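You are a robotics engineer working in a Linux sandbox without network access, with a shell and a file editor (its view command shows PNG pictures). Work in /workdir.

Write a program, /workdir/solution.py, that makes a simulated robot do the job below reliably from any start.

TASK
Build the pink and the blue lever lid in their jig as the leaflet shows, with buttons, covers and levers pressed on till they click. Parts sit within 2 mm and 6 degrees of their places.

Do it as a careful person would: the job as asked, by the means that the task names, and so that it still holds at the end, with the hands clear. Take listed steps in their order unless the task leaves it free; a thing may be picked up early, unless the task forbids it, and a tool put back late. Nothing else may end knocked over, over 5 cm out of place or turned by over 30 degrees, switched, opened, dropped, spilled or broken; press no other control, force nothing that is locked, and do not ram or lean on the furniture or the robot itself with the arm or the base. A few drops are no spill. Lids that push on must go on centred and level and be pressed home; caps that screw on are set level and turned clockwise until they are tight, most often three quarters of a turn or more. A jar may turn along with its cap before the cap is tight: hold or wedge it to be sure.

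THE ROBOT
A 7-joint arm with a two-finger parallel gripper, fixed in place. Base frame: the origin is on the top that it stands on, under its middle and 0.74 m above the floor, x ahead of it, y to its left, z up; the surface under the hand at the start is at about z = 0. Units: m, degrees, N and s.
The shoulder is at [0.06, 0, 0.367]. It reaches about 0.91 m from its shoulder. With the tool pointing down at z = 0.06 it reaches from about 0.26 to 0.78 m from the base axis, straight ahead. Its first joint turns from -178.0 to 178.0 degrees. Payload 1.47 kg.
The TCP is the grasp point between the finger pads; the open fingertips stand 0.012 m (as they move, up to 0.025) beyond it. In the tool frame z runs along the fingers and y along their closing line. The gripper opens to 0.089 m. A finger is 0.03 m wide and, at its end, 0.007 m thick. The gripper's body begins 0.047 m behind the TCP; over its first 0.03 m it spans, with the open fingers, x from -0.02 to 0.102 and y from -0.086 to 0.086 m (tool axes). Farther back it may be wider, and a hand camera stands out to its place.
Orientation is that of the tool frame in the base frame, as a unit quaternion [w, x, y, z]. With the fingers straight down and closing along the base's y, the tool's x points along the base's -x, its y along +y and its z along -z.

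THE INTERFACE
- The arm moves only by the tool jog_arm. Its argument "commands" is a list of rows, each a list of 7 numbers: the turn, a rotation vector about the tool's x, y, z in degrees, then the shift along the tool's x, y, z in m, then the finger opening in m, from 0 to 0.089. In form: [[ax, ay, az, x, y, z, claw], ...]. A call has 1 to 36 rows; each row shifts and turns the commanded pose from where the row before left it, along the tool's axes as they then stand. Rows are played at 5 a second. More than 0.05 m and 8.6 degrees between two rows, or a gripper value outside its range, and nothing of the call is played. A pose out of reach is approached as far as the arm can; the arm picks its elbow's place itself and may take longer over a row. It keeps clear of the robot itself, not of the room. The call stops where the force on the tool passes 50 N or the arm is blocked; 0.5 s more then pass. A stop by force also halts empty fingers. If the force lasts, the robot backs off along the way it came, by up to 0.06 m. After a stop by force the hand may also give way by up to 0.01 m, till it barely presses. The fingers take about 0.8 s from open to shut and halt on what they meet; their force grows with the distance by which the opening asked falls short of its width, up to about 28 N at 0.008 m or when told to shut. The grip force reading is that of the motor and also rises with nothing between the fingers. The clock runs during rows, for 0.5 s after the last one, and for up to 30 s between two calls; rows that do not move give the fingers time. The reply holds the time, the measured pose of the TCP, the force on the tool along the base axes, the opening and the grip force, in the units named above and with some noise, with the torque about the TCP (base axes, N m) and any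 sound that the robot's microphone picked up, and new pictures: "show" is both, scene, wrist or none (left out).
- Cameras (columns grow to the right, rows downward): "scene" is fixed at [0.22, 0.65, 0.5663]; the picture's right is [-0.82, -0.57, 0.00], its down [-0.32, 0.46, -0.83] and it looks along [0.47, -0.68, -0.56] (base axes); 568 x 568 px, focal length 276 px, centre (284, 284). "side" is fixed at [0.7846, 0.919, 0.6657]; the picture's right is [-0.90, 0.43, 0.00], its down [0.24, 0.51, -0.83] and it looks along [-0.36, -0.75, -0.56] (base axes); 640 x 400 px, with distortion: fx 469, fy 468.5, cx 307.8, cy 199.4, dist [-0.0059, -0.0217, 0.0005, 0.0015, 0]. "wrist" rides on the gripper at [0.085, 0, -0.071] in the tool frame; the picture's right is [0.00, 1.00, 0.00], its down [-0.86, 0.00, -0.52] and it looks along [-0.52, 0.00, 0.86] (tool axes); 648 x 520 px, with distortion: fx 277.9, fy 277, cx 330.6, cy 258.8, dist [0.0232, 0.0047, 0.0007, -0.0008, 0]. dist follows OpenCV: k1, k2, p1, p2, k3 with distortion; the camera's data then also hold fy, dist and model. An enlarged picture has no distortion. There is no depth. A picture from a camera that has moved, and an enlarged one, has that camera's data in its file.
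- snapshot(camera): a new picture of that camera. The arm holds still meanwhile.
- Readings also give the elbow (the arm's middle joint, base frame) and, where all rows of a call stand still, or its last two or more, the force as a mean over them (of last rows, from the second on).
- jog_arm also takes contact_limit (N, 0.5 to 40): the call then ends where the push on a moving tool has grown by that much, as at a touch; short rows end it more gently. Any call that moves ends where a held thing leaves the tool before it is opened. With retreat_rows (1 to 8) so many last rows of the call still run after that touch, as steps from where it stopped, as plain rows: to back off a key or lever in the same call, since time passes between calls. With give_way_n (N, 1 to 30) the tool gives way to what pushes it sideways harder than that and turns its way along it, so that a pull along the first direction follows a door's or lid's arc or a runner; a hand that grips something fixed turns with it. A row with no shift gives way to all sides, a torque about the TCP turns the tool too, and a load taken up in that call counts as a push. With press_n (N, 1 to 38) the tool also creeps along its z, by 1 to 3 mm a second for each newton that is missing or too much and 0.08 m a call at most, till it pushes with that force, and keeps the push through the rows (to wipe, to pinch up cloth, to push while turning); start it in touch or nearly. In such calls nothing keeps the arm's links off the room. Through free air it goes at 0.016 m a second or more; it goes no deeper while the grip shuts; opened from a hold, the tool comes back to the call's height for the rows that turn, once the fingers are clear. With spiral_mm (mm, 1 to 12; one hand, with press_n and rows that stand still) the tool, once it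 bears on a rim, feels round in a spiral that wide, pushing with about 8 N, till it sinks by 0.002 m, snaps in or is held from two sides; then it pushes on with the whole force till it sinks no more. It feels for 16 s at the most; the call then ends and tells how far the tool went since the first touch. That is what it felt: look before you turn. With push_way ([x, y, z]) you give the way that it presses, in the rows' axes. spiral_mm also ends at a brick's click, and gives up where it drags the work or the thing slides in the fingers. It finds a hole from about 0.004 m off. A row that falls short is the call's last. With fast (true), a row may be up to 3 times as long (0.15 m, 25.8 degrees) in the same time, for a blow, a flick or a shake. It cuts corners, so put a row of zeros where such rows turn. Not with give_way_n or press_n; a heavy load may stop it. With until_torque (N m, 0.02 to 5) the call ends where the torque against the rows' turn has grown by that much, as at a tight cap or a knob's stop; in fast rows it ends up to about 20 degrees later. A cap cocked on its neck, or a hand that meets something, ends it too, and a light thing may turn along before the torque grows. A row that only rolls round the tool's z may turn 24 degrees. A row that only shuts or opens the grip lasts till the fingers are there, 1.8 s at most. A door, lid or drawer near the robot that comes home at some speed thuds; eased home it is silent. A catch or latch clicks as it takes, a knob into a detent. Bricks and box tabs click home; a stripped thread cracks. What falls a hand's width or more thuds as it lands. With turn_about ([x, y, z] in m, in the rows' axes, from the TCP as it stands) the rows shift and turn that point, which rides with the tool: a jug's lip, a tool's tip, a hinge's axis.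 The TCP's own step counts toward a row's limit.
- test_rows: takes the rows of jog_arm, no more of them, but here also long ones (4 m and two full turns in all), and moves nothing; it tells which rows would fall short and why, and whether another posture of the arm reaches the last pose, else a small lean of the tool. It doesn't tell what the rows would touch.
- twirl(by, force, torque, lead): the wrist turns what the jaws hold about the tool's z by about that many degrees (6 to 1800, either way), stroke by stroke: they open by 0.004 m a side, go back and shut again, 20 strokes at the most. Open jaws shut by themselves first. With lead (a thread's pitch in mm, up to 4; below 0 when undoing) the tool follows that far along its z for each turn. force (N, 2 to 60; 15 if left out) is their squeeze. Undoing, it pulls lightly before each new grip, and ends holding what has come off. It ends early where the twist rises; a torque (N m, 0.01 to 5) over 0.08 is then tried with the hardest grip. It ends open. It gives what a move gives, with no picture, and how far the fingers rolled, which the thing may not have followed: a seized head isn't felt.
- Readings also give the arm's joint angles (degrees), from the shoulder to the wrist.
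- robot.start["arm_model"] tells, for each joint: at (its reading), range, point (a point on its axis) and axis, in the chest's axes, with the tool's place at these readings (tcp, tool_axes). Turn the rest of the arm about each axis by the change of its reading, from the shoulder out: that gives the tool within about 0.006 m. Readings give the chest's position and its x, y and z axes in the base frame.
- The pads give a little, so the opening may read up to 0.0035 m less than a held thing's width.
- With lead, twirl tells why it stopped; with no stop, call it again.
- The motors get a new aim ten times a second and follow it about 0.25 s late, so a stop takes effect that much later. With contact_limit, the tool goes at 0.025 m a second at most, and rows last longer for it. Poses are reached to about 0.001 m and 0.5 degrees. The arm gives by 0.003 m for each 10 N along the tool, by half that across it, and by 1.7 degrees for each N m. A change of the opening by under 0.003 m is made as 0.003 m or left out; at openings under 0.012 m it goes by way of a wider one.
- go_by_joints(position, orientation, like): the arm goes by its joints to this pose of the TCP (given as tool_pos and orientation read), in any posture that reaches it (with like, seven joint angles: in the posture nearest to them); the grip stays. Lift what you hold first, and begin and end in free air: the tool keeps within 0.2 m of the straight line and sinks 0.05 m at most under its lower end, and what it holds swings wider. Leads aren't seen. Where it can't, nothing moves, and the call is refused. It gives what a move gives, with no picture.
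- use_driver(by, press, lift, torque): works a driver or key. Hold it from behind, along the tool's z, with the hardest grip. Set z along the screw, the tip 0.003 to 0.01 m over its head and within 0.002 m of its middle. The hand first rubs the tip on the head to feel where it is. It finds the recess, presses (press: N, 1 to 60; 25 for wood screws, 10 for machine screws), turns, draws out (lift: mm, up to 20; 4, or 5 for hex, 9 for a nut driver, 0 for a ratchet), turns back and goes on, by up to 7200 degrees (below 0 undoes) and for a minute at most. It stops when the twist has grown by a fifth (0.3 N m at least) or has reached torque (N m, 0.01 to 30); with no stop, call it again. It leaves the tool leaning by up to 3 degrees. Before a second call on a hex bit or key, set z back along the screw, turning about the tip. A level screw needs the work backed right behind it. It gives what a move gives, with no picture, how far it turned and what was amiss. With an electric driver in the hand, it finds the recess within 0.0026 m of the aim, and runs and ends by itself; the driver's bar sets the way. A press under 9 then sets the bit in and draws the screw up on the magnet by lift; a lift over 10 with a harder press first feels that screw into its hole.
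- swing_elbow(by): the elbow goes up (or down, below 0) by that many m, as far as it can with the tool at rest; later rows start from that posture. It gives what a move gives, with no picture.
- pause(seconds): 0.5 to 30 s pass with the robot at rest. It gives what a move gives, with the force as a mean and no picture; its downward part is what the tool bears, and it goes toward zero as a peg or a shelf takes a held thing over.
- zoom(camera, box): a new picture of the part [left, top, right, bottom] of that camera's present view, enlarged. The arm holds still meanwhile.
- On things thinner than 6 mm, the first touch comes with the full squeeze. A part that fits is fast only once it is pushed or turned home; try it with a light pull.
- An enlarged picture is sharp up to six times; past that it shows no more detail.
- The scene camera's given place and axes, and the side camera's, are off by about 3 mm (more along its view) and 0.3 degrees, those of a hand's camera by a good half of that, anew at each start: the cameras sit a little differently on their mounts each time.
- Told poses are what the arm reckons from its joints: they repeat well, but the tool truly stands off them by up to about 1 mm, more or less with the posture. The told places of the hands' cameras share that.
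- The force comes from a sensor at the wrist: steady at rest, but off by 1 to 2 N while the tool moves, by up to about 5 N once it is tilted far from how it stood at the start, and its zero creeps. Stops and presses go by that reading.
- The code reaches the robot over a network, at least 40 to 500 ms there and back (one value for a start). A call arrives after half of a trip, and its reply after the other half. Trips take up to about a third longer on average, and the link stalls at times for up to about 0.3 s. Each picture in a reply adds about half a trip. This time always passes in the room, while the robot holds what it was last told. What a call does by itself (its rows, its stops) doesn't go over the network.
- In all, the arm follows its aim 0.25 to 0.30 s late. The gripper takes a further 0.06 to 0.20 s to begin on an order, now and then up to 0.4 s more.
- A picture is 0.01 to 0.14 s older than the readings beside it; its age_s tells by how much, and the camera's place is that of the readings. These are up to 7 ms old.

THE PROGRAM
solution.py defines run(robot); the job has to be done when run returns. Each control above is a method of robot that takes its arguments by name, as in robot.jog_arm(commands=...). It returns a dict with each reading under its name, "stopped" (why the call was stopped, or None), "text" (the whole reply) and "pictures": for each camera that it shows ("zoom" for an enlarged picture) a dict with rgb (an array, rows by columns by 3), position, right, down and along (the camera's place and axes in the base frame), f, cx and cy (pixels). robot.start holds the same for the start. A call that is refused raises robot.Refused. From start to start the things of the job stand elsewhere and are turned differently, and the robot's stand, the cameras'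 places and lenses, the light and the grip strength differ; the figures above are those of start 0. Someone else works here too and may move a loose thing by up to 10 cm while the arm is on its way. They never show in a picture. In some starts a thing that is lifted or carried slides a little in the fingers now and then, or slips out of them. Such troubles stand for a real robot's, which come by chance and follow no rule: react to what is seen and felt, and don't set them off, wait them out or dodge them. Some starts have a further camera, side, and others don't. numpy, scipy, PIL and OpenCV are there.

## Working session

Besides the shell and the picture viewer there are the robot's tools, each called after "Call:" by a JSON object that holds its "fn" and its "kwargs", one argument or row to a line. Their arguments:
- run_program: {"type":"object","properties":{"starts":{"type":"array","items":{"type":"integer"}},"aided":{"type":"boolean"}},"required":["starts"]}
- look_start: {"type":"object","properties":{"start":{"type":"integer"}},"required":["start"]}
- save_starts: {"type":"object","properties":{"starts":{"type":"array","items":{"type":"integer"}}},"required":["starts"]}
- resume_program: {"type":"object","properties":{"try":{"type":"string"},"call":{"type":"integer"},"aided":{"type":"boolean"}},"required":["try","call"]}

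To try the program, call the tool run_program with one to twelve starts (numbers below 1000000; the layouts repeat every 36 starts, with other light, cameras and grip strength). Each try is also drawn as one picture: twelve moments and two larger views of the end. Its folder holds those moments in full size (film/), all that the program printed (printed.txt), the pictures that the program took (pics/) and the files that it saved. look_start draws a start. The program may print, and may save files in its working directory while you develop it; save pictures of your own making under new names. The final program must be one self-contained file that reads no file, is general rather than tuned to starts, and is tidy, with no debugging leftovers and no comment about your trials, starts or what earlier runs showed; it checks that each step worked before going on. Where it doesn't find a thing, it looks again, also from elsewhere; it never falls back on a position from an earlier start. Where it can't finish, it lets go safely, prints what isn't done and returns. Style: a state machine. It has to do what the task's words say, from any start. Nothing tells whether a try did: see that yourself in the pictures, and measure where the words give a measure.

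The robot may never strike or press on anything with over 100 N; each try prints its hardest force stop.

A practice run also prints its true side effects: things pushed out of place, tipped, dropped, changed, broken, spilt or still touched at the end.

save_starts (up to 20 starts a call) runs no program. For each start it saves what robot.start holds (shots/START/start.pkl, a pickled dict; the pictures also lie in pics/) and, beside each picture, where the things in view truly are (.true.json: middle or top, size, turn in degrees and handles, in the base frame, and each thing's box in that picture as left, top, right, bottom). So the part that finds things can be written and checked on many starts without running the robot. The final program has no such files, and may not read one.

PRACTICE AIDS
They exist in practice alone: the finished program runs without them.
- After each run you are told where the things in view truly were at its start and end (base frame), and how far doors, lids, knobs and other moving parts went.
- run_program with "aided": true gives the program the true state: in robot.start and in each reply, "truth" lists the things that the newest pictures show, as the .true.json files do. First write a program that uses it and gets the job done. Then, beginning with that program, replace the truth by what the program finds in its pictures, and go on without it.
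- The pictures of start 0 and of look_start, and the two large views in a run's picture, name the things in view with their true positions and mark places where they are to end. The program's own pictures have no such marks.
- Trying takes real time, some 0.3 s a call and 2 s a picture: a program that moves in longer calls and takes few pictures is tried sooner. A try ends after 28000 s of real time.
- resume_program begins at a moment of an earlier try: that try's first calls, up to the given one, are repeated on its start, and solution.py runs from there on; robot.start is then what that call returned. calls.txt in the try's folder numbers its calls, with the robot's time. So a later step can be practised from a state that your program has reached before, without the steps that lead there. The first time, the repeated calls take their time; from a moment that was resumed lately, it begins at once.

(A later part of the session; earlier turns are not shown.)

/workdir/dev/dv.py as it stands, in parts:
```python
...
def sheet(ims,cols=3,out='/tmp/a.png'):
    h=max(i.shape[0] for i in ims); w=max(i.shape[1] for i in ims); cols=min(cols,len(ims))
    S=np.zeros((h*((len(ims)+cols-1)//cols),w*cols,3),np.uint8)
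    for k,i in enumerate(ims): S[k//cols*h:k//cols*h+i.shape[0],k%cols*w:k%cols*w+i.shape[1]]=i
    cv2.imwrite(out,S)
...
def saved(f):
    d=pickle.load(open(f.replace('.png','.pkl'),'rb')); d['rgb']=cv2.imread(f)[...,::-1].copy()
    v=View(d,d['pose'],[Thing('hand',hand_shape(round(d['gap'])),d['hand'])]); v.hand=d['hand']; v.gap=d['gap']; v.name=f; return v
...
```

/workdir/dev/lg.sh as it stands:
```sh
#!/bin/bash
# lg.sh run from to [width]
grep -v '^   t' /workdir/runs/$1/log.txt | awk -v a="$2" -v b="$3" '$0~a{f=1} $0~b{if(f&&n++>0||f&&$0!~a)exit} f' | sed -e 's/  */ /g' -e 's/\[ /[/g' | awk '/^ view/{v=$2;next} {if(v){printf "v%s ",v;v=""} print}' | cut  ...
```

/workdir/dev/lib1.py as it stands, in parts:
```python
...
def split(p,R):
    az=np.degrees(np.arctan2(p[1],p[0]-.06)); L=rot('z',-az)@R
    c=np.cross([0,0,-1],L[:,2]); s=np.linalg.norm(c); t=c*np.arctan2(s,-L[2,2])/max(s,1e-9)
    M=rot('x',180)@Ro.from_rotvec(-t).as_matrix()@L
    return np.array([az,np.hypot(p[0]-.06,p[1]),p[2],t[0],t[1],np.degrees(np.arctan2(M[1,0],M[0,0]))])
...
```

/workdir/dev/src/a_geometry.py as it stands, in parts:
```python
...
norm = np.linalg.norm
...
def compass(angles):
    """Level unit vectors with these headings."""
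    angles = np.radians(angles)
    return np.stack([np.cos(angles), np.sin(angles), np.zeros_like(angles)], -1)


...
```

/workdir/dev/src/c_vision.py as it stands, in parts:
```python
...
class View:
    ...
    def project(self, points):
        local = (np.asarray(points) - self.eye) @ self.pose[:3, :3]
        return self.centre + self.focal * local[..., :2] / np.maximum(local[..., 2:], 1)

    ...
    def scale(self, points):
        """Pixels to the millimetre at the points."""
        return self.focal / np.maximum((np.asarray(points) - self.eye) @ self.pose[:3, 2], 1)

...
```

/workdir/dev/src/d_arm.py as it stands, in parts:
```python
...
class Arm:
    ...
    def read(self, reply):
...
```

```bash
cd /workdir/dev; ./lg.sh 030_start30 'STATE choose spring blue' 'STATE give_up' 200 | head -75
```

```text
STATE choose spring blue 381 s call 201
plan spring [491.5 304.7 0. 0. 0. 0. ] [35.2 528.3 30.9 0. 0. -115.2] open 26.5 cost 0.1 True
STATE approach spring blue 382 s call 201
v41  seen spring wire [491.7 305.1 -0. 0. 0. 0. ] (165, 0.83, 1.0, 0.53) w4.0; doubts
plan spring [491.7 305.1 -0. 0. 0. 0. ] [35.2 528.6 30.9 0. 0. -115.2] open 26.5 cost 0.0 True
STATE grasp spring blue 386 s call 206
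grasped 12.4 [0.1 0.6 0.2 0.1 0.1 0. ]
STATE carry spring blue 391 s call 209
TROUBLE the arm the held thing left the tool; the commanded pose is now the measured one
STATE recover spring blue 394 s call 211
STATE choose spring blue 394 s call 212
v42  seen lever pale [396. -25. 2.3 -3.6 -3.4 -105.5] (1187, 0.99, 1.0, 0.86) w1.8; lever pale [466.8 193.5 0.5 -6.5 -3.4 -141.7] (793, 0.74, 1.0, 0.57) w1.4 (old); button red [414.2 232.7 0. 0. 0. 0.
v43  seen cover pink [595.7 164. -0. 0. 0. -57. ] (3455, 0.95, 1.0, 0.72) w1.5; rest black [684.3 179. 0. 0. 0. -44.9] (1656, 0.87, 1.0, 0.43) w1.8; lever pale [464.8 191.8 -0.1 -7.1 -1.4 -141.9] (839
plan spring [613.8 42.2 5.8 -85.5 57.1 85.5] [5.9 550.9 30.7 -38.3 -11.5 -73.3] open 26.5 cost 15.5 False
STATE approach spring blue 410 s call 220
v44  seen spring wire [610.9 50.2 -0. 0. 0. 0. ] (79, 0.53, 1.0, 0.22) w4.0; doubts
plan spring [610.9 50.2 -0. 0. 0. 0. ] [5.2 553.1 30.9 0. 0. -115.2] open 26.5 cost 1.1 True
v45  seen doubts [611. 49.]
 follow [609.9 52.1 -0. 0. 0. -0. ] 0.23
TROUBLE it is no longer where it was
STATE recover spring blue 422 s call 229
STATE choose spring blue 423 s call 230
v46  seen cover pink [595.3 163.8 0. 0. 0. -57. ] (3092, 0.91, 1.0, 0.59) w1.4; rest black [683.4 177.4 0. 0. 0. 135. ] (1217, 0.76, 1.0, 0.55) w1.4; lever pale [465.8 192.7 1.8 -5.5 -2.2 -142.3] (782
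plan spring [611.5 49.7 0. 0. 0. 0. ] [5.1 553.7 30.9 -0. -0. 14.9] open 26.5 cost 1.1 True
STATE approach spring blue 431 s call 234
v47  seen spring wire [604.4 55.1 5.8 28.1 86.8 -28.1] (135, 0.63, 1.0, 0.3) w4.0; doubts
plan spring [604.4 55.1 5.8 28.1 86.8 -28.1] [6. 544.9 29.5 -33.3 -37.3 -41.8] open 26.5 cost 14.4 False
v48  seen spring wire [611.2 50.2 -0. 0. 0. 0. ] (127, 0.73, 1.0, 0.26) w4.0; doubts
v49  lies [611.2 50.2 -0. 0. 0. 0. ] 0.22; [619. 45.5 5.8 -108.1 32.8 108.1] 0.26;
plan spring [619. 45.5 5.8 -108.1 32.8 108.1] [5.6 549. 30.7 -25.4 -30.9 -39.4] open 26.5 cost 14.2 False
v50  seen spring wire [611.9 50.4 -0. 0. 0. 0. ] (91, 0.63, 1.0, 0.22) w4.0; doubts
plan spring [611.9 50.4 -0. 0. 0. 0. ] [5.2 554.2 30.9 -0. -0. 4.8] open 26.5 cost 1.2 True
v51  seen spring wire [603.9 54.5 5.8 21.4 88.1 -21.4] (130, 0.6, 1.0, 0.29) w4.0; doubts
plan spring [603.9 54.5 5.8 21.4 88.1 -21.4] [5.5 550.5 31. -15.1 -23.6 -32.7] open 26.5 cost 16.1 False
v52  seen spring wire [609.6 51.3 -0. 0. 0. 0. ] (76, 0.56, 1.0, 0.25) w4.0; doubts
v53  lies [610. 52.6 -0. 0. 0. -0. ] 0.24; [604.7 54.8 5.8 30. 86.3 -30. ] 0.34;
plan spring [604.7 54.8 5.8 30. 86.3 -30. ] [6. 545.3 29.5 -34.9 -35.8 -44.3] open 26.5 cost 13.4 False
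TROUBLE it looks different from each side
STATE recover spring blue 463 s call 262
STATE choose spring blue 464 s call 263
plan spring [604.7 54.8 5.8 30. 86.3 -30. ] [6. 545.3 29.5 -34.9 -35.8 -44.3] open 26.5 cost 13.4 False
STATE approach spring blue 464 s call 263
v54  seen spring wire [611.4 51.5 -0. 0. 0. 0. ] (121, 0.7, 1.0, 0.23) w4.0; doubts
v55  lies [610.3 50.8 -0. 0. 0. 0. ] 0.25; [605.9 54.3 5.8 27.1 87. -27.1] 0.27;
plan spring [605.9 54.3 5.8 27.1 87. -27.1] [5.6 549. 30.7 -25.8 -30.6 -40.2] open 26.5 cost 14.2 False
v56  seen spring wire [609.3 51. -0. 0. 0. 0. ] (87, 0.61, 1.0, 0.27) w4.0; doubts
plan spring [609.3 51. -0. 0. 0. 0. ] [5.3 551.6 30.9 -0. -0. 4.7] open 26.5 cost 1.2 True
v57  seen spring wire [604.3 54.7 5.8 32.3 85.7 -32.3] (136, 0.63, 1.0, 0.27) w4.0; doubts
plan spring [604.3 54.7 5.8 32.3 85.7 -32.3] [6. 545. 29.5 -36.7 -34. -47.2] open 26.5 cost 14.3 False
v58  seen spring wire [611.4 50.1 -0. 0. 0. 0. ] (125, 0.72, 1.0, 0.24) w4.0; doubts
v59  lies [610.5 48.8 -0. 0. 0. 0. ] 0.23; [619. 45.1 5.8 -107.4 33.7 107.4] 0.29;
plan spring [619. 45.1 5.8 -107.4 33.7 107.4] [5.6 549.2 30.7 -26. -30.4 -40.5] open 26.5 cost 14.2 False
v60  seen spring wire [611. 50.3 -0. 0. 0. 0. ] (88, 0.6, 1.0, 0.23) w4.0; doubts
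plan spring [611. 50.3 -0. 0. 0. 0. ] [5.2 553.3 30.9 -0. -0. 4.8] open 26.5 cost 1.2 True
TROUBLE it looks different from each side
STATE recover spring blue 493 s call 291
STATE choose spring blue 495 s call 292
plan spring [611. 50.3 -0. 0. 0. 0. ] [5.2 553.3 30.9 -0. -0. 4.8] open 26.5 cost 1.2 True
STATE approach spring blue 495 s call 292
v61  seen spring wire [604.3 55.2 5.8 28.8 86.6 -28.8] (131, 0.58, 1.0, 0.31) w4.0; doubts
plan spring [604.3 55.2 5.8 28.8 86.6 -28.8] [6. 544.8 29.5 -33.9 -36.7 -42.7] open 26.5 cost 14.3 False
v62  seen spring wire [611.5 51.3 -0. 0. 0. 0. ] (122, 0.7, 1.0, 0.22) w4.0; doubts
v63  lies [611.8 51.3 -0. 0. 0. -0. ] 0.22; [606. 54.3 5.8 27.4 86.9 -27.4] 0.27;
plan spring [606. 54.3 5.8 27.4 86.9 -27.4] [5.6 549.1 30.7 -26. -30.4 -40.6] open 26.5 cost 14.2 False
v64  seen spring wire [611.8 50.6 -0. 0. 0. 0. ] (93, 0.64, 1.0, 0.22) w4.0; doubts
plan spring [611.8 50.6 -0. 0. 0. 0. ] [5.2 554.1 30.9 -0. -0. 4.8] open 26.5 cost 1.2 True
v65  seen spring wire [602.9 55.3 5.8 25.8 87.3 -25.8] (118, 0.52, 1.0, 0.3) w4.0; doubts
plan spring [602.9 55.3 5.8 25.8 87.3 -25.8] [5.8 546.2 30.7 -25. -31.2 -38.7] open 26.5 cost 15.1 False
v66  seen spring wire [609.7 51.2 -0. 0. 0. 0. ] (93, 0.64, 1.0, 0.27) w4.0; doubts
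plan spring [609.7 51.2 -0. 0. 0. 0. ] [5.3 552. 30.9 -0. -0. 4.7] open 26.5 cost 1.2 True
TROUBLE it looks different from each side
STATE recover spring blue 523 s call 315
STATE choose spring blue 524 s call 316
plan spring [609.7 51.2 -0. 0. 0. 0. ] [5.3 552. 30.9 -0. -0. 4.7] open 26.5 cost 1.2 True
STATE approach spring blue 525 s call 316
```

```bash
cd /workdir/dev; cat > t30.py <<'E'
from dv import *
ims=[]
for n in (44,45,47,48,49,50,51,53):
    v=saved(f'/workdir/runs/030_start30/v{n:03d}.png')
    c=v.project(np.array([611,50,6.]))
    s=v.scale(np.array([611,50,6.]))
    r=int(22*s); x,y=np.int32(c)
    im=v.rgb[max(0,y-r):y+r,max(0,x-r):x+r,::-1]
    im=cv2.resize(im,(330,330),interpolation=cv2.INTER_CUBIC).copy(); cv2.putText(im,f'{n} s={s:.1f}',(3,14),0,.5,(0,255,255),1); ims.append(im)
for n in (61,62,64,69):
    v=saved(f'/workdir/runs/030_start27/v{n:03d}.png')
    p=np.array([474,-446,7.])
    c=v.project(p); s=v.scale(p)
    r=int(45*s); x,y=np.int32(c)
    im=v.rgb[max(0,y-r):y+r,max(0,x-r):x+r,::-1]
    im=cv2.resize(im,(330,330),interpolation=cv2.INTER_CUBIC).copy(); cv2.putText(im,f'{n} s={s:.1f}',(3,14),0,.5,(0,255,255),1); ims.append(im)
sheet(ims,4)
E
python3 t30.py; cat src/c_vision.py
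```

```text
# ---------------------------------------------------------------- pictures

CUBE = np.array(list(product((-1, 1), repeat=3)))


def painted(outlines, size):
    mask = np.zeros(tuple(size[::-1]), np.uint8)
    for outline in outlines:
        cv2.fillConvexPoly(mask, np.int32(outline.clip(-6e4, 6e4) * 8), 1, shift=3)
    return mask


def disc(radius):
    return cv2.getStructuringElement(cv2.MORPH_ELLIPSE, (2 * round(min(radius, 20)) + 1,) * 2)


class View:
    """A picture, freed of distortion, with its camera's pose and the screens that hide parts of it."""

    def __init__(self, picture, pose=None, screens=()):
        self.rgb = np.ascontiguousarray(picture["rgb"], np.uint8)
        self.size = np.array(self.rgb.shape[1::-1])
        self.focal = picture["f"]
        self.centre = np.array([picture["cx"], picture["cy"]]) - 0.5
        if "dist" in picture:
            ideal = np.array([[self.focal, 0, self.centre[0]], [0, self.focal, self.centre[1]], [0, 0, 1]])
            lens = ideal * np.diag([0, picture["fy"] / self.focal - 1, 0]) + ideal
            self.rgb = cv2.undistort(self.rgb, lens, np.array(picture["dist"]), None, ideal)
        if pose is None:
            axes = np.column_stack([picture["right"], picture["down"], picture["along"]])
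            pose = frame(np.array(picture["position"]) * 1000, Rotation.from_matrix(axes).as_rotvec(degrees=True))
        self.pose = pose
        self.screens = list(screens)

    @property
    def eye(self):
        return place_of(self.pose)

    def project(self, points):
        local = (np.asarray(points) - self.eye) @ self.pose[:3, :3]
        return self.centre + self.focal * local[..., :2] / np.maximum(local[..., 2:], 1)

    def on_level(self, pixels, height):
        """Where the rays through the pixels meet a level plane."""
        flat = (np.asarray(pixels) - self.centre) / self.focal
        rays = np.concatenate([flat, np.ones_like(flat[..., :1])], -1) @ self.pose[:3, :3].T
        return self.eye + rays * (height - self.eye[2]) / np.minimum(rays[..., 2:], -0.05)

    def scale(self, points):
        """Pixels to the millimetre at the points."""
        return self.focal / np.maximum((np.asarray(points) - self.eye) @ self.pose[:3, 2], 1)

    @property
    def bench_scale(self):
        return self.scale(self.on_level(self.size / 2, 0))

    def frames(self, points):
        pixels = self.project(points)
        return ((pixels > 3) & (pixels < self.size - 4)).all(-1)

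    def shows(self, points, screens=()):
        """Which points lie in the picture and behind none of the screens."""
        shown = self.frames(points)
        for screen in [*self.screens, *screens]:
            back = inverse(screen.pose)
            shown[shown] = ~screen.shape.hides(moved(back, points[shown]), moved(back, self.eye))
        return shown

    @cached_property
    def slopes(self):
        """The colours' slopes along the rows and along the columns, in units of the picture's grain."""
        smooth = cv2.GaussianBlur(self.rgb.astype(np.float32), (0, 0), 1.0)
        across, down = (cv2.Sobel(smooth, -1, *order, scale=1 / 8) for order in ((1, 0), (0, 1)))
        grain = 1.0 + 1.5 * np.median(norm(across[::4, ::4], axis=-1))
        return across / grain, down / grain

    @cached_property
    def tones(self):
        """Each pixel's redness, brightness and blueness, as logarithms."""
        red, green, blue = np.log(cv2.GaussianBlur(self.rgb.astype(np.float32), (0, 0), 1) + 10).transpose(2, 0, 1)
        return np.dstack([red - green, green, blue - green])

    @cached_property
    def contrasts(self):
        """How each pixel's tones differ from those of the green bench top round it."""
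        red, _, blue = self.tones.transpose(2, 0, 1)
        green = (red < -0.22) & (red + blue < -0.18)
        usual = np.median(blue[green]) if green.any() else 0
        top = cv2.erode(np.uint8(green & (cv2.blur(blue, (5, 5)) < usual + 0.05)), np.ones((7, 7)))
        sums = cv2.resize(np.dstack([self.tones, np.ones_like(red)]) * top[..., None], None, fx=0.125, fy=0.125,
                          interpolation=cv2.INTER_AREA)
        sums = cv2.GaussianBlur(sums, (0, 0), 2.5) + 0.01 * cv2.GaussianBlur(sums, (0, 0), 12) + 1e-5 * sums.mean((0, 1))
        return self.tones - cv2.resize(sums[..., :3] / (sums[..., 3:] + 1e-12), tuple(self.size))

    @cached_property
    def covered(self):
        """How surely each pixel shows something else than the bench top, from 0 to 1; slits and bores count as covered."""
        red, bright, blue = self.contrasts.transpose(2, 0, 1)
        strangeness = np.maximum(red + 0.8 * blue.clip(0) + 0.3 * (bright - 0.15).clip(0), 2.4 * cv2.blur(blue, (3, 3)))
        covered = np.clip(strangeness / 0.16 - 0.5, 0, 1)
        covered = cv2.morphologyEx(covered, cv2.MORPH_CLOSE, disc(1.2 * self.bench_scale))
        _, labels, stats, _ = cv2.connectedComponentsWithStats(np.uint8(covered < 0.7))
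        return np.maximum(covered, ((stats[:, 4] < 90 * self.bench_scale ** 2)[labels]) & (labels > 0))

    @cached_property
    def colours(self):
        """For each colour's name the pixels that may have it. Glare turns any colour white."""
        red, _, blue = self.tones.transpose(2, 0, 1)
        bright = self.contrasts[..., 1]
        plain = (red > -0.13) & (red < 0.18) & (abs(blue) < 0.18)
        glare = 0.7 * (plain & (bright > 0.5))
        glints = cv2.dilate(cv2.morphologyEx(bright, cv2.MORPH_TOPHAT, disc(2 * self.bench_scale)), disc(2 * self.bench_scale))
        return {"pale": plain * np.clip(1 + 2 * bright, 0, 1), "black": plain * np.clip(-8 * bright, 0, 1),
                "grey": 1.0 * (red < 0.18), "wire": (red < 0.18) * np.clip(8 * glints - 0.6, 0, 1),
                "orange": 1.0 * ((red > 0.2) & (blue < -0.15)),
                "red": np.maximum((red > 0.35) & (blue > -0.22), 0.5 * (red > 0.12)),
                "pink": np.maximum((red > 0.1) & (red < 0.75) & (blue > -0.15), glare),
                "blue": np.maximum((red < -0.03) & (blue - red > 0.12), glare)}

    def outlines(self, shape, pose, grow=0):
        """Convex polygons that make up the silhouette of the shape, grown by so much."""
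        steps = grow * CUBE if grow else np.zeros((1, 3))
        solids = [self.ahead(moved(pose, solid[:, None] + steps).reshape(-1, 3)) for solid in shape.solids]
        return [cv2.convexHull(np.float32(self.project(corners)))[:, 0] for corners in solids if len(corners)]

    def ahead(self, corners):
        """The corners of as much of a convex solid as lies ahead of the camera."""
        depths = (corners - self.eye) @ self.pose[:3, 2] - 25
        front = depths > 0
        shares = depths[front, None] / (depths[front, None] - depths[~front])
        cuts = corners[front, None] + shares[..., None] * (corners[~front] - corners[front, None])
        return np.vstack([corners[front], cuts.reshape(-1, 3)])

    def silhouette(self, things, grow=0):
        """The pixels that the things cover, each grown by so many times its margin."""
        return painted([outline for thing in things for outline in
                        self.outlines(thing.shape, thing.pose, grow * thing.margin)], self.size) > 0

    def edges_near(self, pixels, normals, reach):
        """Offsets and weights of the four clearest edges that cross each pixel's normal within reach."""
        steps = np.arange(-np.ceil(reach) - 1, np.ceil(reach) + 1.1, 0.7)
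        spots = (pixels[:, None] + normals[:, None] * steps[:, None]).astype(np.float32)
        across, down = (cv2.remap(slope, spots, None, cv2.INTER_LINEAR) for slope in self.slopes)
        nx, ny = normals.astype(np.float32).T[:, :, None, None]
        strength = norm(across * nx + down * ny, axis=-1)
        aligned = np.maximum(strength - 1.2 * norm(down * nx - across * ny, axis=-1), 0)[:, 1:-1]
        before, here, after = strength[:, :-2], strength[:, 1:-1], strength[:, 2:]
        weights = ((here > before) & (here >= after)) * aligned ** 2 / (aligned ** 2 + 1 + 2 * aligned)
        offsets = steps[1:-1] + 0.35 * (before - after) / np.minimum(before - 2 * here + after, -1e-6)
        best = np.argsort(-weights, axis=1)[:, :4]
        return np.take_along_axis(offsets, best, 1).clip(-999, 999), np.take_along_axis(weights, best, 1)


Fit = namedtuple("Fit", "pose support seen")


def sight_lines(view, shape, pose, screens):
    """The shape's visible edge points and, for each, the normal in the picture."""
    lines = shape.lines(moved(inverse(pose), view.eye))
    points, tangents = moved(pose, lines[:, :3]), lines[:, 3:] @ pose[:3, :3].T
    along = view.project(points + 0.1 * tangents) - view.project(points)
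    keep = view.shows(points, [Thing("", shape, pose), *screens]) & (norm(along, axis=1) > 0.03 * view.scale(points))
    return points[keep], unit(along[keep]) @ [[0, 1], [-1, 0]]


def fit(shape, pose, views, spread, screens=(), axes=SAME, pivot=None, mount_spread=(0,) * 6):
    """Moves a shape till its edges lie on those in the views.

    The spread says how far off the pose may be: three shifts along the axes, and three turns about
    them through the pivot. With a mount_spread the views' common camera mount is corrected as well.
    The support is the share of the visible edges that were found.
    """
    spreads = np.array([*spread, *mount_spread], float)
    free = spreads > 0
    pivot = shape.middle if pivot is None else pivot
    basis = axes[:3, :3]
    total = np.zeros(free.sum())
    random = np.random.default_rng(0)
    support = seen = 0
    for scatter, starts in ((1, 60), (0.4, 20), (0.1, 1), (0.03, 1)):
        origin = moved(pose, pivot)
        gathered = []
        for view in views:
            points, normals = sight_lines(view, shape, pose, screens)
            if len(points) < 5:
                continue
            pixels, scale = view.project(points), view.scale(points)
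            slant = -((pixels - view.centre) * normals).sum(1) / view.focal
            pull = np.c_[normals, slant] @ view.pose[:3, :3].T
            effect = np.c_[pull @ basis, np.radians(np.cross(points - origin, pull)) @ basis,
                           -pull @ view.pose[:3, :3], -np.radians(np.cross(points - view.eye, pull)) @ view.pose[:3, :3]]
            effect = effect[:, free] * spreads[free]
            blur = max(0.2, 0.8 / np.median(scale))
            reach = 2.2 * scatter * np.percentile(norm(effect, axis=1), 90) + 4 * blur
            offsets, weights = view.edges_near(pixels, normals, reach * np.median(scale))
            gathered.append((effect, offsets / scale[:, None], weights, np.full(len(points), blur)))
        if not gathered:
            return Fit(pose, 0, 0)
        effect, offsets, weights, blur = (np.concatenate(column) for column in zip(*gathered))
        tries = scatter * random.normal(size=(starts, len(total))) * (np.arange(starts) > 0)[:, None]
        step, support = settle(effect, offsets, weights, blur, tries, total, scatter)
        seen = len(effect) * shape.step
        total += step
        change = np.zeros(12)
        change[free] = step * spreads[free]
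        pose = frame(origin + basis @ change[:3], basis @ change[3:6]) @ frame(-origin) @ pose
        for view in views:
            view.pose = view.pose @ frame(change[6:9], change[9:])
    return Fit(pose, support, seen)


def settle(effect, offsets, weights, blur, tries, total, scatter):
    """Lets each try slide onto the nearest edges; gives the best one and its support."""
    count = effect.shape[1]
    worth = min(0.25, 60 / len(effect))
    products = (effect[:, :, None] * effect[:, None]).reshape(len(effect), -1)
    wide = 0.4 * scatter * np.percentile(norm(effect, axis=1), 75)
    for share in (1, 0.7, 0.5, 0.3, 0.15, 0, 0, 0):
        width = blur + share * wide
        misses = offsets - (tries @ effect.T)[..., None]
        pulls = weights * np.exp(-0.5 * (misses / width[:, None]) ** 2)
        held = pulls.sum(-1)
        trust = worth * np.minimum(held, 1) / width ** 2
        miss = (pulls * misses).sum(-1) / (held + 1e-9)
        stiffness = (trust @ products).reshape(-1, count, count) + np.eye(count)
        tries = tries + np.linalg.solve(stiffness, ((trust * miss) @ effect - total - tries)[..., None])[..., 0]
    found = pulls.max(-1)
    best = np.argmax(worth * found.sum(1) - 0.25 * ((total + tries) ** 2).sum(1))
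    return tries[best], found[best].mean()
```

View /tmp/a.png

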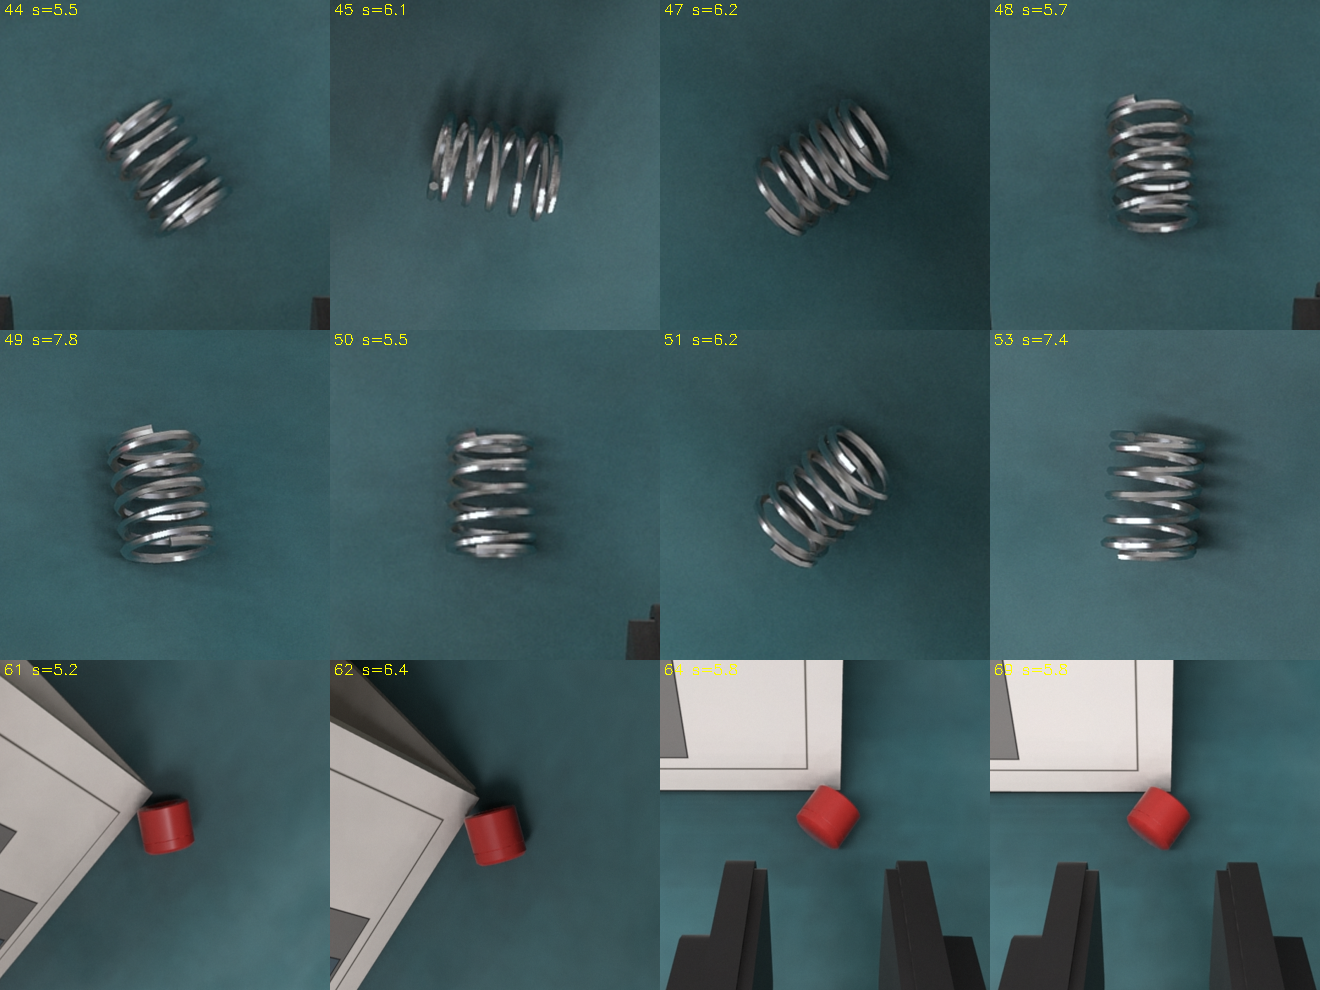

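```bash
cd /workdir/dev; cat slips.py; python3 slips.py | cut -c1-220; cat truth.py | head -30; cat dbg.py
```

```text
import glob,re,sys,numpy as np
n=0
for d in sorted(glob.glob('/workdir/runs/0*')):
    try: L=open(d+'/log.txt').read().split('\n')
    except: continue
    jig=None; st=''; hold=None; prev=None; grasps=0; ev=[]
    for l in L:
        if l.startswith('jig'): jig=np.array(re.findall(r'-?\d+\.?\d*',l)[:2],float)
        if l.startswith('STATE'):
            st=' '.join(l.split()[1:4])
            if l.split()[1] in('release','choose'): hold=None
        if l.startswith('grasped'): hold=float(l.split()[1]); grasps+=1; hold=hold if hold>2 else None
        m=re.match(r'   t([\d.]+) \[([^]]*)\].* g([\d.]+)',l)
        if m:
            p=np.array(m.group(2).split(),float); g=float(m.group(3))
            xy=np.array([60+p[1]*np.cos(np.radians(p[0])),p[1]*np.sin(np.radians(p[0]))])
            if hold and jig is not None and (g<hold-3.5 or 'left the tool' in l or 'held thing' in l):
                ev.append('%s: g%.0f->%.0f z%.0f jigdist %.0f->%.0f'%(st,hold,g,p[2],np.linalg.norm(prev-jig),np.linalg.norm(xy-jig))); hold=None
            prev=xy
    if grasps: print(d[-11:],grasps,' | '.join(ev))
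/017_start0 7 
/017_start2 15 carry seal pink: g14->0 z101 jigdist 137->137
/018_start0 19 grasp valve blue: g7->0 z109 jigdist 326->326
/018_start1 16 set_down seal pink: g12->0 z38 jigdist 137->144 | carry cover blue: g60->30 z132 jigdist 266->65
/018_start2 15 
/018_start3 10 
/018_start4 15 
/022_start5 19 
/022_start7 2 
/023_start1 16 set_down lever blue: g66->49 z36 jigdist 428->444 | insert lever blue: g18->0 z110 jigdist 50->70
/023_start3 15 
/023_start6 15 
/023_start7 17 
/024_start1 17 
024_start10 17 
024_start11 15 
024_start12 15 
/024_start8 15 
/024_start9 14 
025_start13 18 set_down seal blue: g12->0 z81 jigdist 404->383 | grasp stopper blue: g51->34 z94 jigdist 173->173
025_start14 15 
025_start15 14 
025_start16 17 
025_start17 14 
026_start18 14 
026_start19 15 
026_start20 13 carry spring pink: g13->0 z104 jigdist 165->41 | grasp spring blue: g11->0 z91 jigdist 173->160 | set_down spring blue: g12->0 z38 jigdist 103->107
026_start21 15 
026_start23 27 
026_start24 17 
026_start25 10 
026_start26 14 
027_start20 6 
027_start22 1 
027_start23 9 
027_start25 6 
028_start22 16 
028_start23 23 
029_start20 18 carry lever pink: g18->0 z125 jigdist 404->90
029_start23 22 
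029_start25 15 
030_start27 10 carry button blue: g14->0 z100 jigdist 234->54
030_start28 15 
030_start29 16 carry stopper pink: g51->5 z107 jigdist 190->94
030_start30 8 carry spring blue: g12->0 z107 jigdist 267->16
030_start31 15 
import json,glob,numpy as np
def things(i):
    out=[]
    for f in sorted(glob.glob(f'/workdir/shots/{i}/pics/*.true.json')):
        for t in json.load(open(f))['things']:
            if not any(o['name']==t['name'] and np.linalg.norm(np.array(o['centre'])-t['centre'])<0.004 for o in out): out.append(t)
    return out
import pickle as _pk, time as _tm
_N=[0]; _T0=_tm.time(); np.set_printoptions(precision=1,suppress=True,linewidth=220)
def show(T): return np.r_[place_of(T),turn_of(T)].round(1)
def note(*a):
    with open('log.txt','a') as f: print(*a,file=f)
def trace(arm,r):
    note('   t%.1f'%r.get('time',0),polar(arm.pose).round(1),'J',arm.joints.round(0),'F',arm.force.round(1),'g%.1f'%arm.gap,r.get('heard',''),r['stopped'] or '', 'REACH' if 'reach' in r['text'] else '')
def keep(view,arm):
    _N[0]+=1; note('   view',_N[0])
    cv2.imwrite('v%03d.png'%_N[0],view.rgb[...,::-1])
    _pk.dump(dict(f=view.focal,cx=view.centre[0]+.5,cy=view.centre[1]+.5,pose=view.pose,hand=arm.pose,gap=arm.gap),open('v%03d.pkl'%_N[0],'wb'))
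import io as _io, base64 as _b64, zlib as _zl, os as _os
class Counted:
    def __init__(s,robot,n=0): s.robot,s.n,s.start,s.Refused=robot,n,robot.start,robot.Refused
    def __getattr__(s,name):
        def call(**k):
            s.n+=1; return getattr(s.robot,name)(**k)
        return call
class _P(_pk.Pickler):
    def persistent_id(s,o):
        if isinstance(o,Counted): return ('robot',)
        if isinstance(o,(Shape,Kind)) or isinstance(o,type) and o.__name__ in globals() and o.__module__==Job.__module__:
            for k,v in globals().items():
                if v is o: return ('g',k)
            if isinstance(o,Kind): return ('kind',o.name)
        if isinstance(o,Stage): return ('stage',o.part)
        if isinstance(o,Grip): return ('grip',*[(k,i) for k in GRIPS for i,g in enumerate(GRIPS[k]) if g is o][0])
        if isinstance(o,list) and o and isinstance(o[0],Outlook): return ('none',)
        if isinstance(o,np.ndarray) and o.size>1e5: return ('none',)
def snap(job,state):
    _os.makedirs('st',exist_ok=True)
    b=_io.BytesIO(); _P(b).dump((job,state.__name__,_N[0]))
    open('st/%03d_%s.pkl'%(job.robot.n,state.__name__),'wb').write(_zl.compress(b.getvalue()))
def restore(robot,blob,n):
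    robot=Counted(robot,n)
    class U(_pk.Unpickler):
        def persistent_load(s,p):
            return {'robot':lambda:robot,'g':lambda:globals()[p[1]],'kind':lambda:KINDS[p[1]],'none':lambda:None,
                    'stage':lambda:[t for t in STAGES if t.part==p[1]][0],'grip':lambda:GRIPS[p[1]][p[2]]}[p[0]]()
    job,name,_N[0]=U(_io.BytesIO(_zl.decompress(blob))).load()
    if job.scout: job.scout.outlooks=list(job.scout.find_outlooks())
    return job,name
def run(robot):
    job=Job(Counted(robot)); job.run(job.find_bench)
```

```bash
cd /workdir/dev; cat src/a_geometry.py
```

```text
"""Builds the pink and the blue lever lid in their jig.

Lengths are in millimetres and angles in degrees; poses are 4 x 4 matrices.
The program finds leaflet, jig and parts by fitting their shapes to pictures,
and works through the leaflet's steps with the state machine in class Job.
"""
from collections import namedtuple
from dataclasses import dataclass, field, replace
from functools import cached_property, lru_cache
from itertools import islice, product

import cv2
import numpy as np
from scipy.spatial.transform import Rotation

# ---------------------------------------------------------------- geometry

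X, Y, Z = np.eye(3)
SAME = np.eye(4)
inverse = np.linalg.inv
norm = np.linalg.norm


def frame(at=(0, 0, 0), turn=(0, 0, 0)):
    """The pose at a place, turned by a rotation vector."""
    pose = np.eye(4)
    pose[:3, :3] = cv2.Rodrigues(np.radians(np.array(turn, float)))[0]
    pose[:3, 3] = at
    return pose


def turned(axis, angle):
    return frame(turn=axis * angle)


def moved(pose, points):
    """The points, given in the axes of the pose, in the axes that the pose is given in."""
    return np.asarray(points) @ pose[:3, :3].T + pose[:3, 3]


def place_of(pose):
    return pose[..., :3, 3]


def turn_of(pose):
    return Rotation.from_matrix(pose[..., :3, :3]).as_rotvec(degrees=True)


def heading_of(vector):
    return np.degrees(np.arctan2(vector[..., 1], vector[..., 0]))


def tilt_of(pose):
    return np.degrees(np.arccos(np.clip(pose[2, 2], -1, 1)))


def wrapped(angle):
    return (angle + 180) % 360 - 180


def unit(vectors):
    return vectors / np.maximum(norm(vectors, axis=-1, keepdims=True), 1e-9)


def swing(start, end):
    """The shortest turn that takes one direction to another, as a rotation vector."""
    axis = np.cross(start, end)
    return unit(axis) * np.degrees(np.arctan2(norm(axis), np.dot(start, end)))


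def compass(angles):
    """Level unit vectors with these headings."""
    angles = np.radians(angles)
    return np.stack([np.cos(angles), np.sin(angles), np.zeros_like(angles)], -1)


def spaced(start, end, step):
    """Evenly spaced points between two ends, without the ends."""
    start, end = np.array(start, float), np.array(end, float)
    count = max(1, round(norm(end - start) / step))
    return start + np.outer((np.arange(count) + 0.5) / count, end - start)


def strokes(pairs, step):
    """Rows of (point, tangent) along straight lines."""
    rows = [np.empty((0, 6))]
    for start, end in pairs:
        points = spaced(start, end, step)
        rows.append(np.c_[points, np.tile(unit(np.subtract(end, start)), (len(points), 1))])
    return np.vstack(rows)


# ------------------------------------------------------------------ shapes

class Round:
    """A cylinder, or with another radius at its top a cone, about an upright axis."""

    def __init__(self, radius, bottom, top, top_radius=None, x=0, cut=False):
        self.radii = (radius, top_radius or radius)
        self.heights = (bottom, top)
        self.axis = X * x
        self.cut = cut
        rim = compass(np.arange(0, 360, 15))
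        self.corners = np.vstack([self.axis + rim * r + Z * z for r, z in zip(self.radii, self.heights)])

    def distance(self, points):
        z = points[..., 2]
        wall = np.hypot(points[..., 0] - self.axis[0], points[..., 1]) - np.interp(z, self.heights, self.radii)
        return np.maximum(wall, np.maximum(self.heights[0] - z, z - self.heights[1]))

    def edges(self, step):
        rows = []
        for radius, z in zip(self.radii, self.heights):
            angles = np.linspace(0, 360, max(16, round(2 * np.pi * radius / step)), endpoint=False)
            rows.append(np.c_[self.axis + compass(angles) * radius + Z * z, compass(angles + 90)])
        return np.vstack(rows)

    def limbs(self, eye, step):
        """The two lines along which the wall turns away from the eye."""
        toward = eye - self.axis
        if self.cut or self.radii[0] != self.radii[1] or norm(toward[:2]) <= self.radii[0]:
            return strokes([], step)
        aside = np.degrees(np.arccos(self.radii[0] / norm(toward[:2])))
        feet = self.axis + compass(heading_of(toward) + np.array([aside, -aside])) * self.radii[0]
        return strokes([(foot + Z * self.heights[0], foot + Z * self.heights[1]) for foot in feet], step)


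class Prism:
    """A convex anticlockwise outline between two heights, all of it set in a pose."""

    def __init__(self, outline, bottom, top, pose=SAME, cut=False):
        flat = np.c_[outline, np.zeros(len(outline))]
        self.corners = moved(pose, np.vstack([flat + Z * bottom, flat + Z * top]))
        outward = np.vstack([unit(np.cross(np.roll(flat, -1, 0) - flat, Z)), -Z, Z])
        self.normals = outward @ pose[:3, :3].T
        self.offsets = (self.corners @ self.normals.T).max(0)
        self.cut = cut

    def distance(self, points):
        return (points @ self.normals.T - self.offsets).max(-1)

    def edges(self, step):
        low, high = np.split(self.corners, 2)
        return strokes([*zip(low, np.roll(low, 1, 0)), *zip(high, np.roll(high, 1, 0)), *zip(low, high)], step)

    def limbs(self, eye, step):
        return strokes([], step)


def box(x, y, z, cut=False):
    x, y = sorted(x), sorted(y)
    return Prism([(x[0], y[0]), (x[1], y[0]), (x[1], y[1]), (x[0], y[1])], *z, cut=cut)


class Shape:
    """Pieces that are added or cut away in their order, and marks: further lines to be seen."""

    def __init__(self, pieces, step=1.5, marks=None):
        self.pieces, self.step = pieces, step
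        self.marks = strokes([], step) if marks is None else marks
        self.solids = [piece.corners for piece in pieces if not piece.cut]
        self.corners = np.vstack(self.solids)
        self.bounds = box(*zip(self.corners.min(0), self.corners.max(0)))
        self.middle = self.bounds.corners.mean(0)
        self.radius = norm(self.corners - self.middle, axis=1).max()

    def distance(self, points):
        """About how far the points are outside the shape; below zero inside."""
        result = np.full(points.shape[:-1], np.inf)
        for piece in self.pieces:
            distance = piece.distance(points)
            result = np.maximum(result, -distance) if piece.cut else np.minimum(result, distance)
        return result

    def filled(self, lines):
        """The share of a small ring round each line's point that lies in the material."""
        first = unit(np.cross(lines[:, 3:], [0.31, 0.53, 0.79]))
        second = np.cross(lines[:, 3:], first)
        ring = 0.2 * compass(np.arange(0, 360, 12))
        points = lines[:, None, :3] + ring[:, :1] * first[:, None] + ring[:, 1:2] * second[:, None]
        return (self.distance(points) < 0).mean(1)

    @cached_property
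    def edges(self):
        lines = np.vstack([piece.edges(self.step) for piece in self.pieces])
        lines = lines[np.unique(lines[:, :3].round(2) + 0.0, axis=0, return_index=True)[1]]
        share = self.filled(lines)
        creased = (abs(share - 0.5) > 0.08) & (abs(share - 0.5) < 0.45)
        return np.vstack([lines[creased], self.marks])

    def lines(self, eye):
        limbs = np.vstack([piece.limbs(eye, self.step) for piece in self.pieces])
        return np.vstack([self.edges, limbs[abs(self.filled(limbs) - 0.5) < 0.1]])

    def hides(self, points, eye):
        """Which of the points the shape hides from the eye (all in the shape's axes)."""
        rays = unit(eye - points)
        nearest = ((self.middle - points) * rays).sum(1)
        travelled = np.maximum(nearest - self.radius, 0.6)
        hidden = np.zeros(len(points), bool)
        active = np.flatnonzero(norm(points + rays * nearest[:, None] - self.middle, axis=1) < self.radius)
        while len(active):
            distance = self.distance(points[active] + rays[active] * travelled[active, None])
            hidden[active] = distance < -0.12
            travelled[active] += np.maximum(distance, 0.5)
            active = active[~hidden[active] & (travelled[active] < nearest[active] + self.radius)]
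        return hidden
```

```bash
cd /workdir/dev; sed -n 451,462p ../runs/030_start27/log.txt | cut -c1-200; sed -n 266,272p ../runs/030_start27/calls.txt | cut -c1-300; grep -n "STATE carry spring blue" -A6 ../runs/030_start30/log.txt | cut -c1-200;  grep -n "STATE carry stopper pink" -A6 ../runs/030_start29/log.txt | cut -c1-200; cat > t31.py <<'E'
import glob,re,numpy as np
rows=[]
for d in sorted(glob.glob('/workdir/runs/030_*')):
    calls=open(d+'/calls.txt').read().split('\n')
    kinds=[c for c in calls if c.strip()]
    print(kinds[:3]); break
E
python3 t31.py | cut -c1-600
```

```text
STATE grasp button blue 497 s call 265
   t487.7 [ -7.9 340.4  27.7  -0.1  -0.1  47.7] J [ -8.  24.  -0. 153.  -0.   3. -48.] F [ 0.  -0.6  0.6] g28.1   
   t489.1 [ -7.9 340.3  27.8  -0.1  -0.1  47.6] J [ -8.  24.  -0. 153.  -0.   3. -48.] F [ 0.  -0.6  0.8] g14.0   
grasped 14.0 [-0.7  0.5 -0.4 -0.1 -0.   0.2]
   t490.4 [ -7.8 340.3  87.2  -0.1  -0.1  47.5] J [ -8.  10.   0. 155.  -0.  14. -47.] F [ 0.2 -0.5  0.3] g14.0   
STATE carry button blue 502 s call 268
   t491.5 [ -7.9 340.2 100.   -0.   -0.   47.7] J [ -8.   7.   0. 156.  -0.  17. -48.] F [-0.2 -0.7  0.5] g14.0   
   t493.7 [-54.8 360.1 100.1  -0.2   0.1  44.5] J [-54.  10.  -0. 152.  -0.  19. -44.] F [-0.1 -0.7  0.6] g0.0 thud the held thing left the tool; the commanded pose is now the measured one 
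TROUBLE the arm the held thing left the tool; the commanded pose is now the measured one
STATE recover button blue 505 s call 270
   t495.0 [-54.7 360.1 100.1  -0.2   0.1  44.5] J [-54.  10.  -0. 152.  -0.  19. -44.] F [-0.1 -0.6  0.6] g0.0   
STATE choose button blue 506 s call 271
266 487.7 s jog_arm
267 489.1 s jog_arm
268 490.4 s jog_arm
269 491.5 s jog_arm
270 493.7 s go_by_joints
271 495.0 s pause
272 497.2 s jog_arm
352:STATE carry spring blue 391 s call 209
353-   t372.1 [  35.3  528.6  102.6   -0.1   -0.  -115.3] J [ 37.  31.  -1. 115.   1.  34. 115.] F [-0.5  0.3 -0.2] g12.4   
354-   t373.9 [  12.   334.6  106.8    0.3    0.  -111.4] J [ 14.   5.  -2. 157.   1.  18. 110.] F [-1.  -0.1 -0.8] g0.0  the held thing left the tool; the commanded pose is now the measured one 
355-TROUBLE the arm the held thing left the tool; the commanded pose is now the measured one
356-STATE recover spring blue 394 s call 211
357-   t374.9 [  12.3  338.5  108.3    0.2   -0.4 -111.4] J [ 14.   5.  -2. 156.   1.  18. 110.] F [-0.1  0.4 -0.2] g0.0   
358-STATE choose spring blue 394 s call 212
252:STATE carry stopper pink 321 s call 150
253-   t343.2 [  16.8  505.8  106.4   -0.     0.1 -117. ] J [ 18.  28.  -2. 120.   1.  32. 116.] F [-0.3 -0.1  0. ] g50.7   
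254-   t345.0 [  16.8  407.3  106.9   -0.2    0.1 -113.1] J [ 19.  15.  -2. 142.   1.  24. 113.] F [-1.5 -0.4 -1.1] g4.7  the held thing left the tool; the commanded pose is now the measured one 
255-TROUBLE the arm the held thing left the tool; the commanded pose is now the measured one
256-STATE recover stopper pink 323 s call 152
257-   t346.6 [  16.8  410.3  108.7   -0.1   -0.3 -113.1] J [ 19.  14.  -2. 142.   1.  24. 113.] F [-0.4 -0.1  0.1] g0.0   
258-STATE choose stopper pink 324 s call 153
--
278:STATE carry stopper pink 350 s call 165
279-   t379.0 [  16.3  467.1  105.7    0.     0.3 -116.5] J [ 17.  23.  -1. 129.   1.  29. 116.] F [-0.4  0.  -0.1] g50.3   
280-   t381.5 [  16.8  367.3  106.4   -0.     0.1 -112. ] J [ 18.  10.  -1. 150.   0.  20. 112.] F [-0.2 -0.1  0.1] g50.3   
281-STATE line_up stopper pink 354 s call 167
282-   t383.0 [  16.8  367.1  106.3   -0.     0.1 -112. ] J [ 18.  10.  -1. 150.   0.  20. 112.] F [-0.3 -0.   0. ] g50.3   
283-   view 37
284-held [ 0.1  0.2 -0.3] [ 0.  -0.4 -0. ] 0.52
['1 5.2 s jog_arm', '2 8.9 s go_by_joints', '3 10.1 s pause']
```

```bash
cd /workdir/dev; cat > mk_spring.py <<'E'
# dataset of spring views: (png, x, y, lying, heading)
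from dv import *
import re
rows=[]
for d in sorted(glob.glob('/workdir/runs/0[23]*')):
    if not os.path.exists(d+'/log.txt'): continue
    v=None
    for l in open(d+'/log.txt'):
        if l.startswith('   view'): v=int(l.split()[1])
        if l.startswith('  seen'):
            for m in re.finditer(r'spring wire \[([^]]*)\] \(([^)]*)\) w([\d.]+)',l):
                p=np.array(m.group(1).split(),float)
                f=f'{d}/v{v:03d}.png'
                if os.path.exists(f): rows.append((f,p,m.group(2),float(m.group(3))))
print(len(rows))
ly=[r for r in rows if norm(r[1][3:5])>30]
import collections
print(collections.Counter((r[0].split('/')[3]) for r in ly))
for r in ly:
    if '030_start30' not in r[0]: print(r[0][14:],r[1],r[2],r[3])
pickle.dump(rows,open('spring_rows.pkl','wb'))
E
python3 mk_spring.py | cut -c1-150 | head -60
```

```text
336
Counter({'026_start20': 9, '030_start30': 9, '026_start21': 1})
026_start20/v042.png [ 356.8 -103.2    5.8 -105.1   36.7  105.1] 96, 0.4, 1.0, 0.28 1.7
026_start20/v046.png [345.2 -90.6   5.8  37.   84.4 -37. ] 91, 0.46, 1.0, 0.29 4.0
026_start20/v048.png [344.7 -91.8   5.8  42.4  82.6 -42.4] 138, 0.62, 1.0, 0.31 4.0
026_start20/v050.png [345.1 -91.7   5.8  42.5  82.5 -42.5] 141, 0.64, 1.0, 0.29 4.0
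026_start20/v052.png [ 354.1 -104.7    5.8  -94.3   48.9   94.3] 142, 0.65, 1.0, 0.28 4.0
026_start20/v053.png [343.3 -93.1   5.8  30.7  86.2 -30.7] 146, 0.66, 1.0, 0.38 4.0
026_start20/v055.png [ 354.2 -104.6    5.8  -94.6   48.5   94.6] 140, 0.62, 1.0, 0.3 4.0
026_start20/v056.png [ 355.5 -102.7    5.8 -104.7   37.2  104.7] 151, 0.68, 1.0, 0.39 4.0
026_start20/v066.png [379.  -21.5   5.8 -66.9  70.8  66.9] 112, 0.51, 1.0, 0.47 4.0
026_start21/v026.png [ 208.5 -328.4    5.8  102.4   39.9 -102.4] 54, 0.51, 0.46, 0.17 0.4
```

```bash
cd /workdir/dev; cat > t32.py <<'E'
from dv import *
def helix(turns=6.0,r=5.25,L=15.7,w=0.55,closed=0.75,hand=1,n=240):
    t=np.linspace(0,turns,n)
    z=np.interp(t,[0,closed,turns-closed,turns],[w,w+1.1*closed,L-w-1.1*closed,L-w])
    return r*compass(hand*360*t)+z[:,None]*Z
ims=[]
for n in (45,53,49):
    v=saved(f'/workdir/runs/030_start30/v{n:03d}.png')
    c=v.project(np.array([611,50,6.])); s=v.scale(np.array([611,50,6.]))
    r=int(13*s); x,y=np.int32(c)
    ims.append(cv2.resize(v.rgb[y-r:y+r,x-r:x+r,::-1],(520,520),interpolation=cv2.INTER_CUBIC))
sheet(ims,3)
E
python3 t32.py
```

```text
(no output)
```

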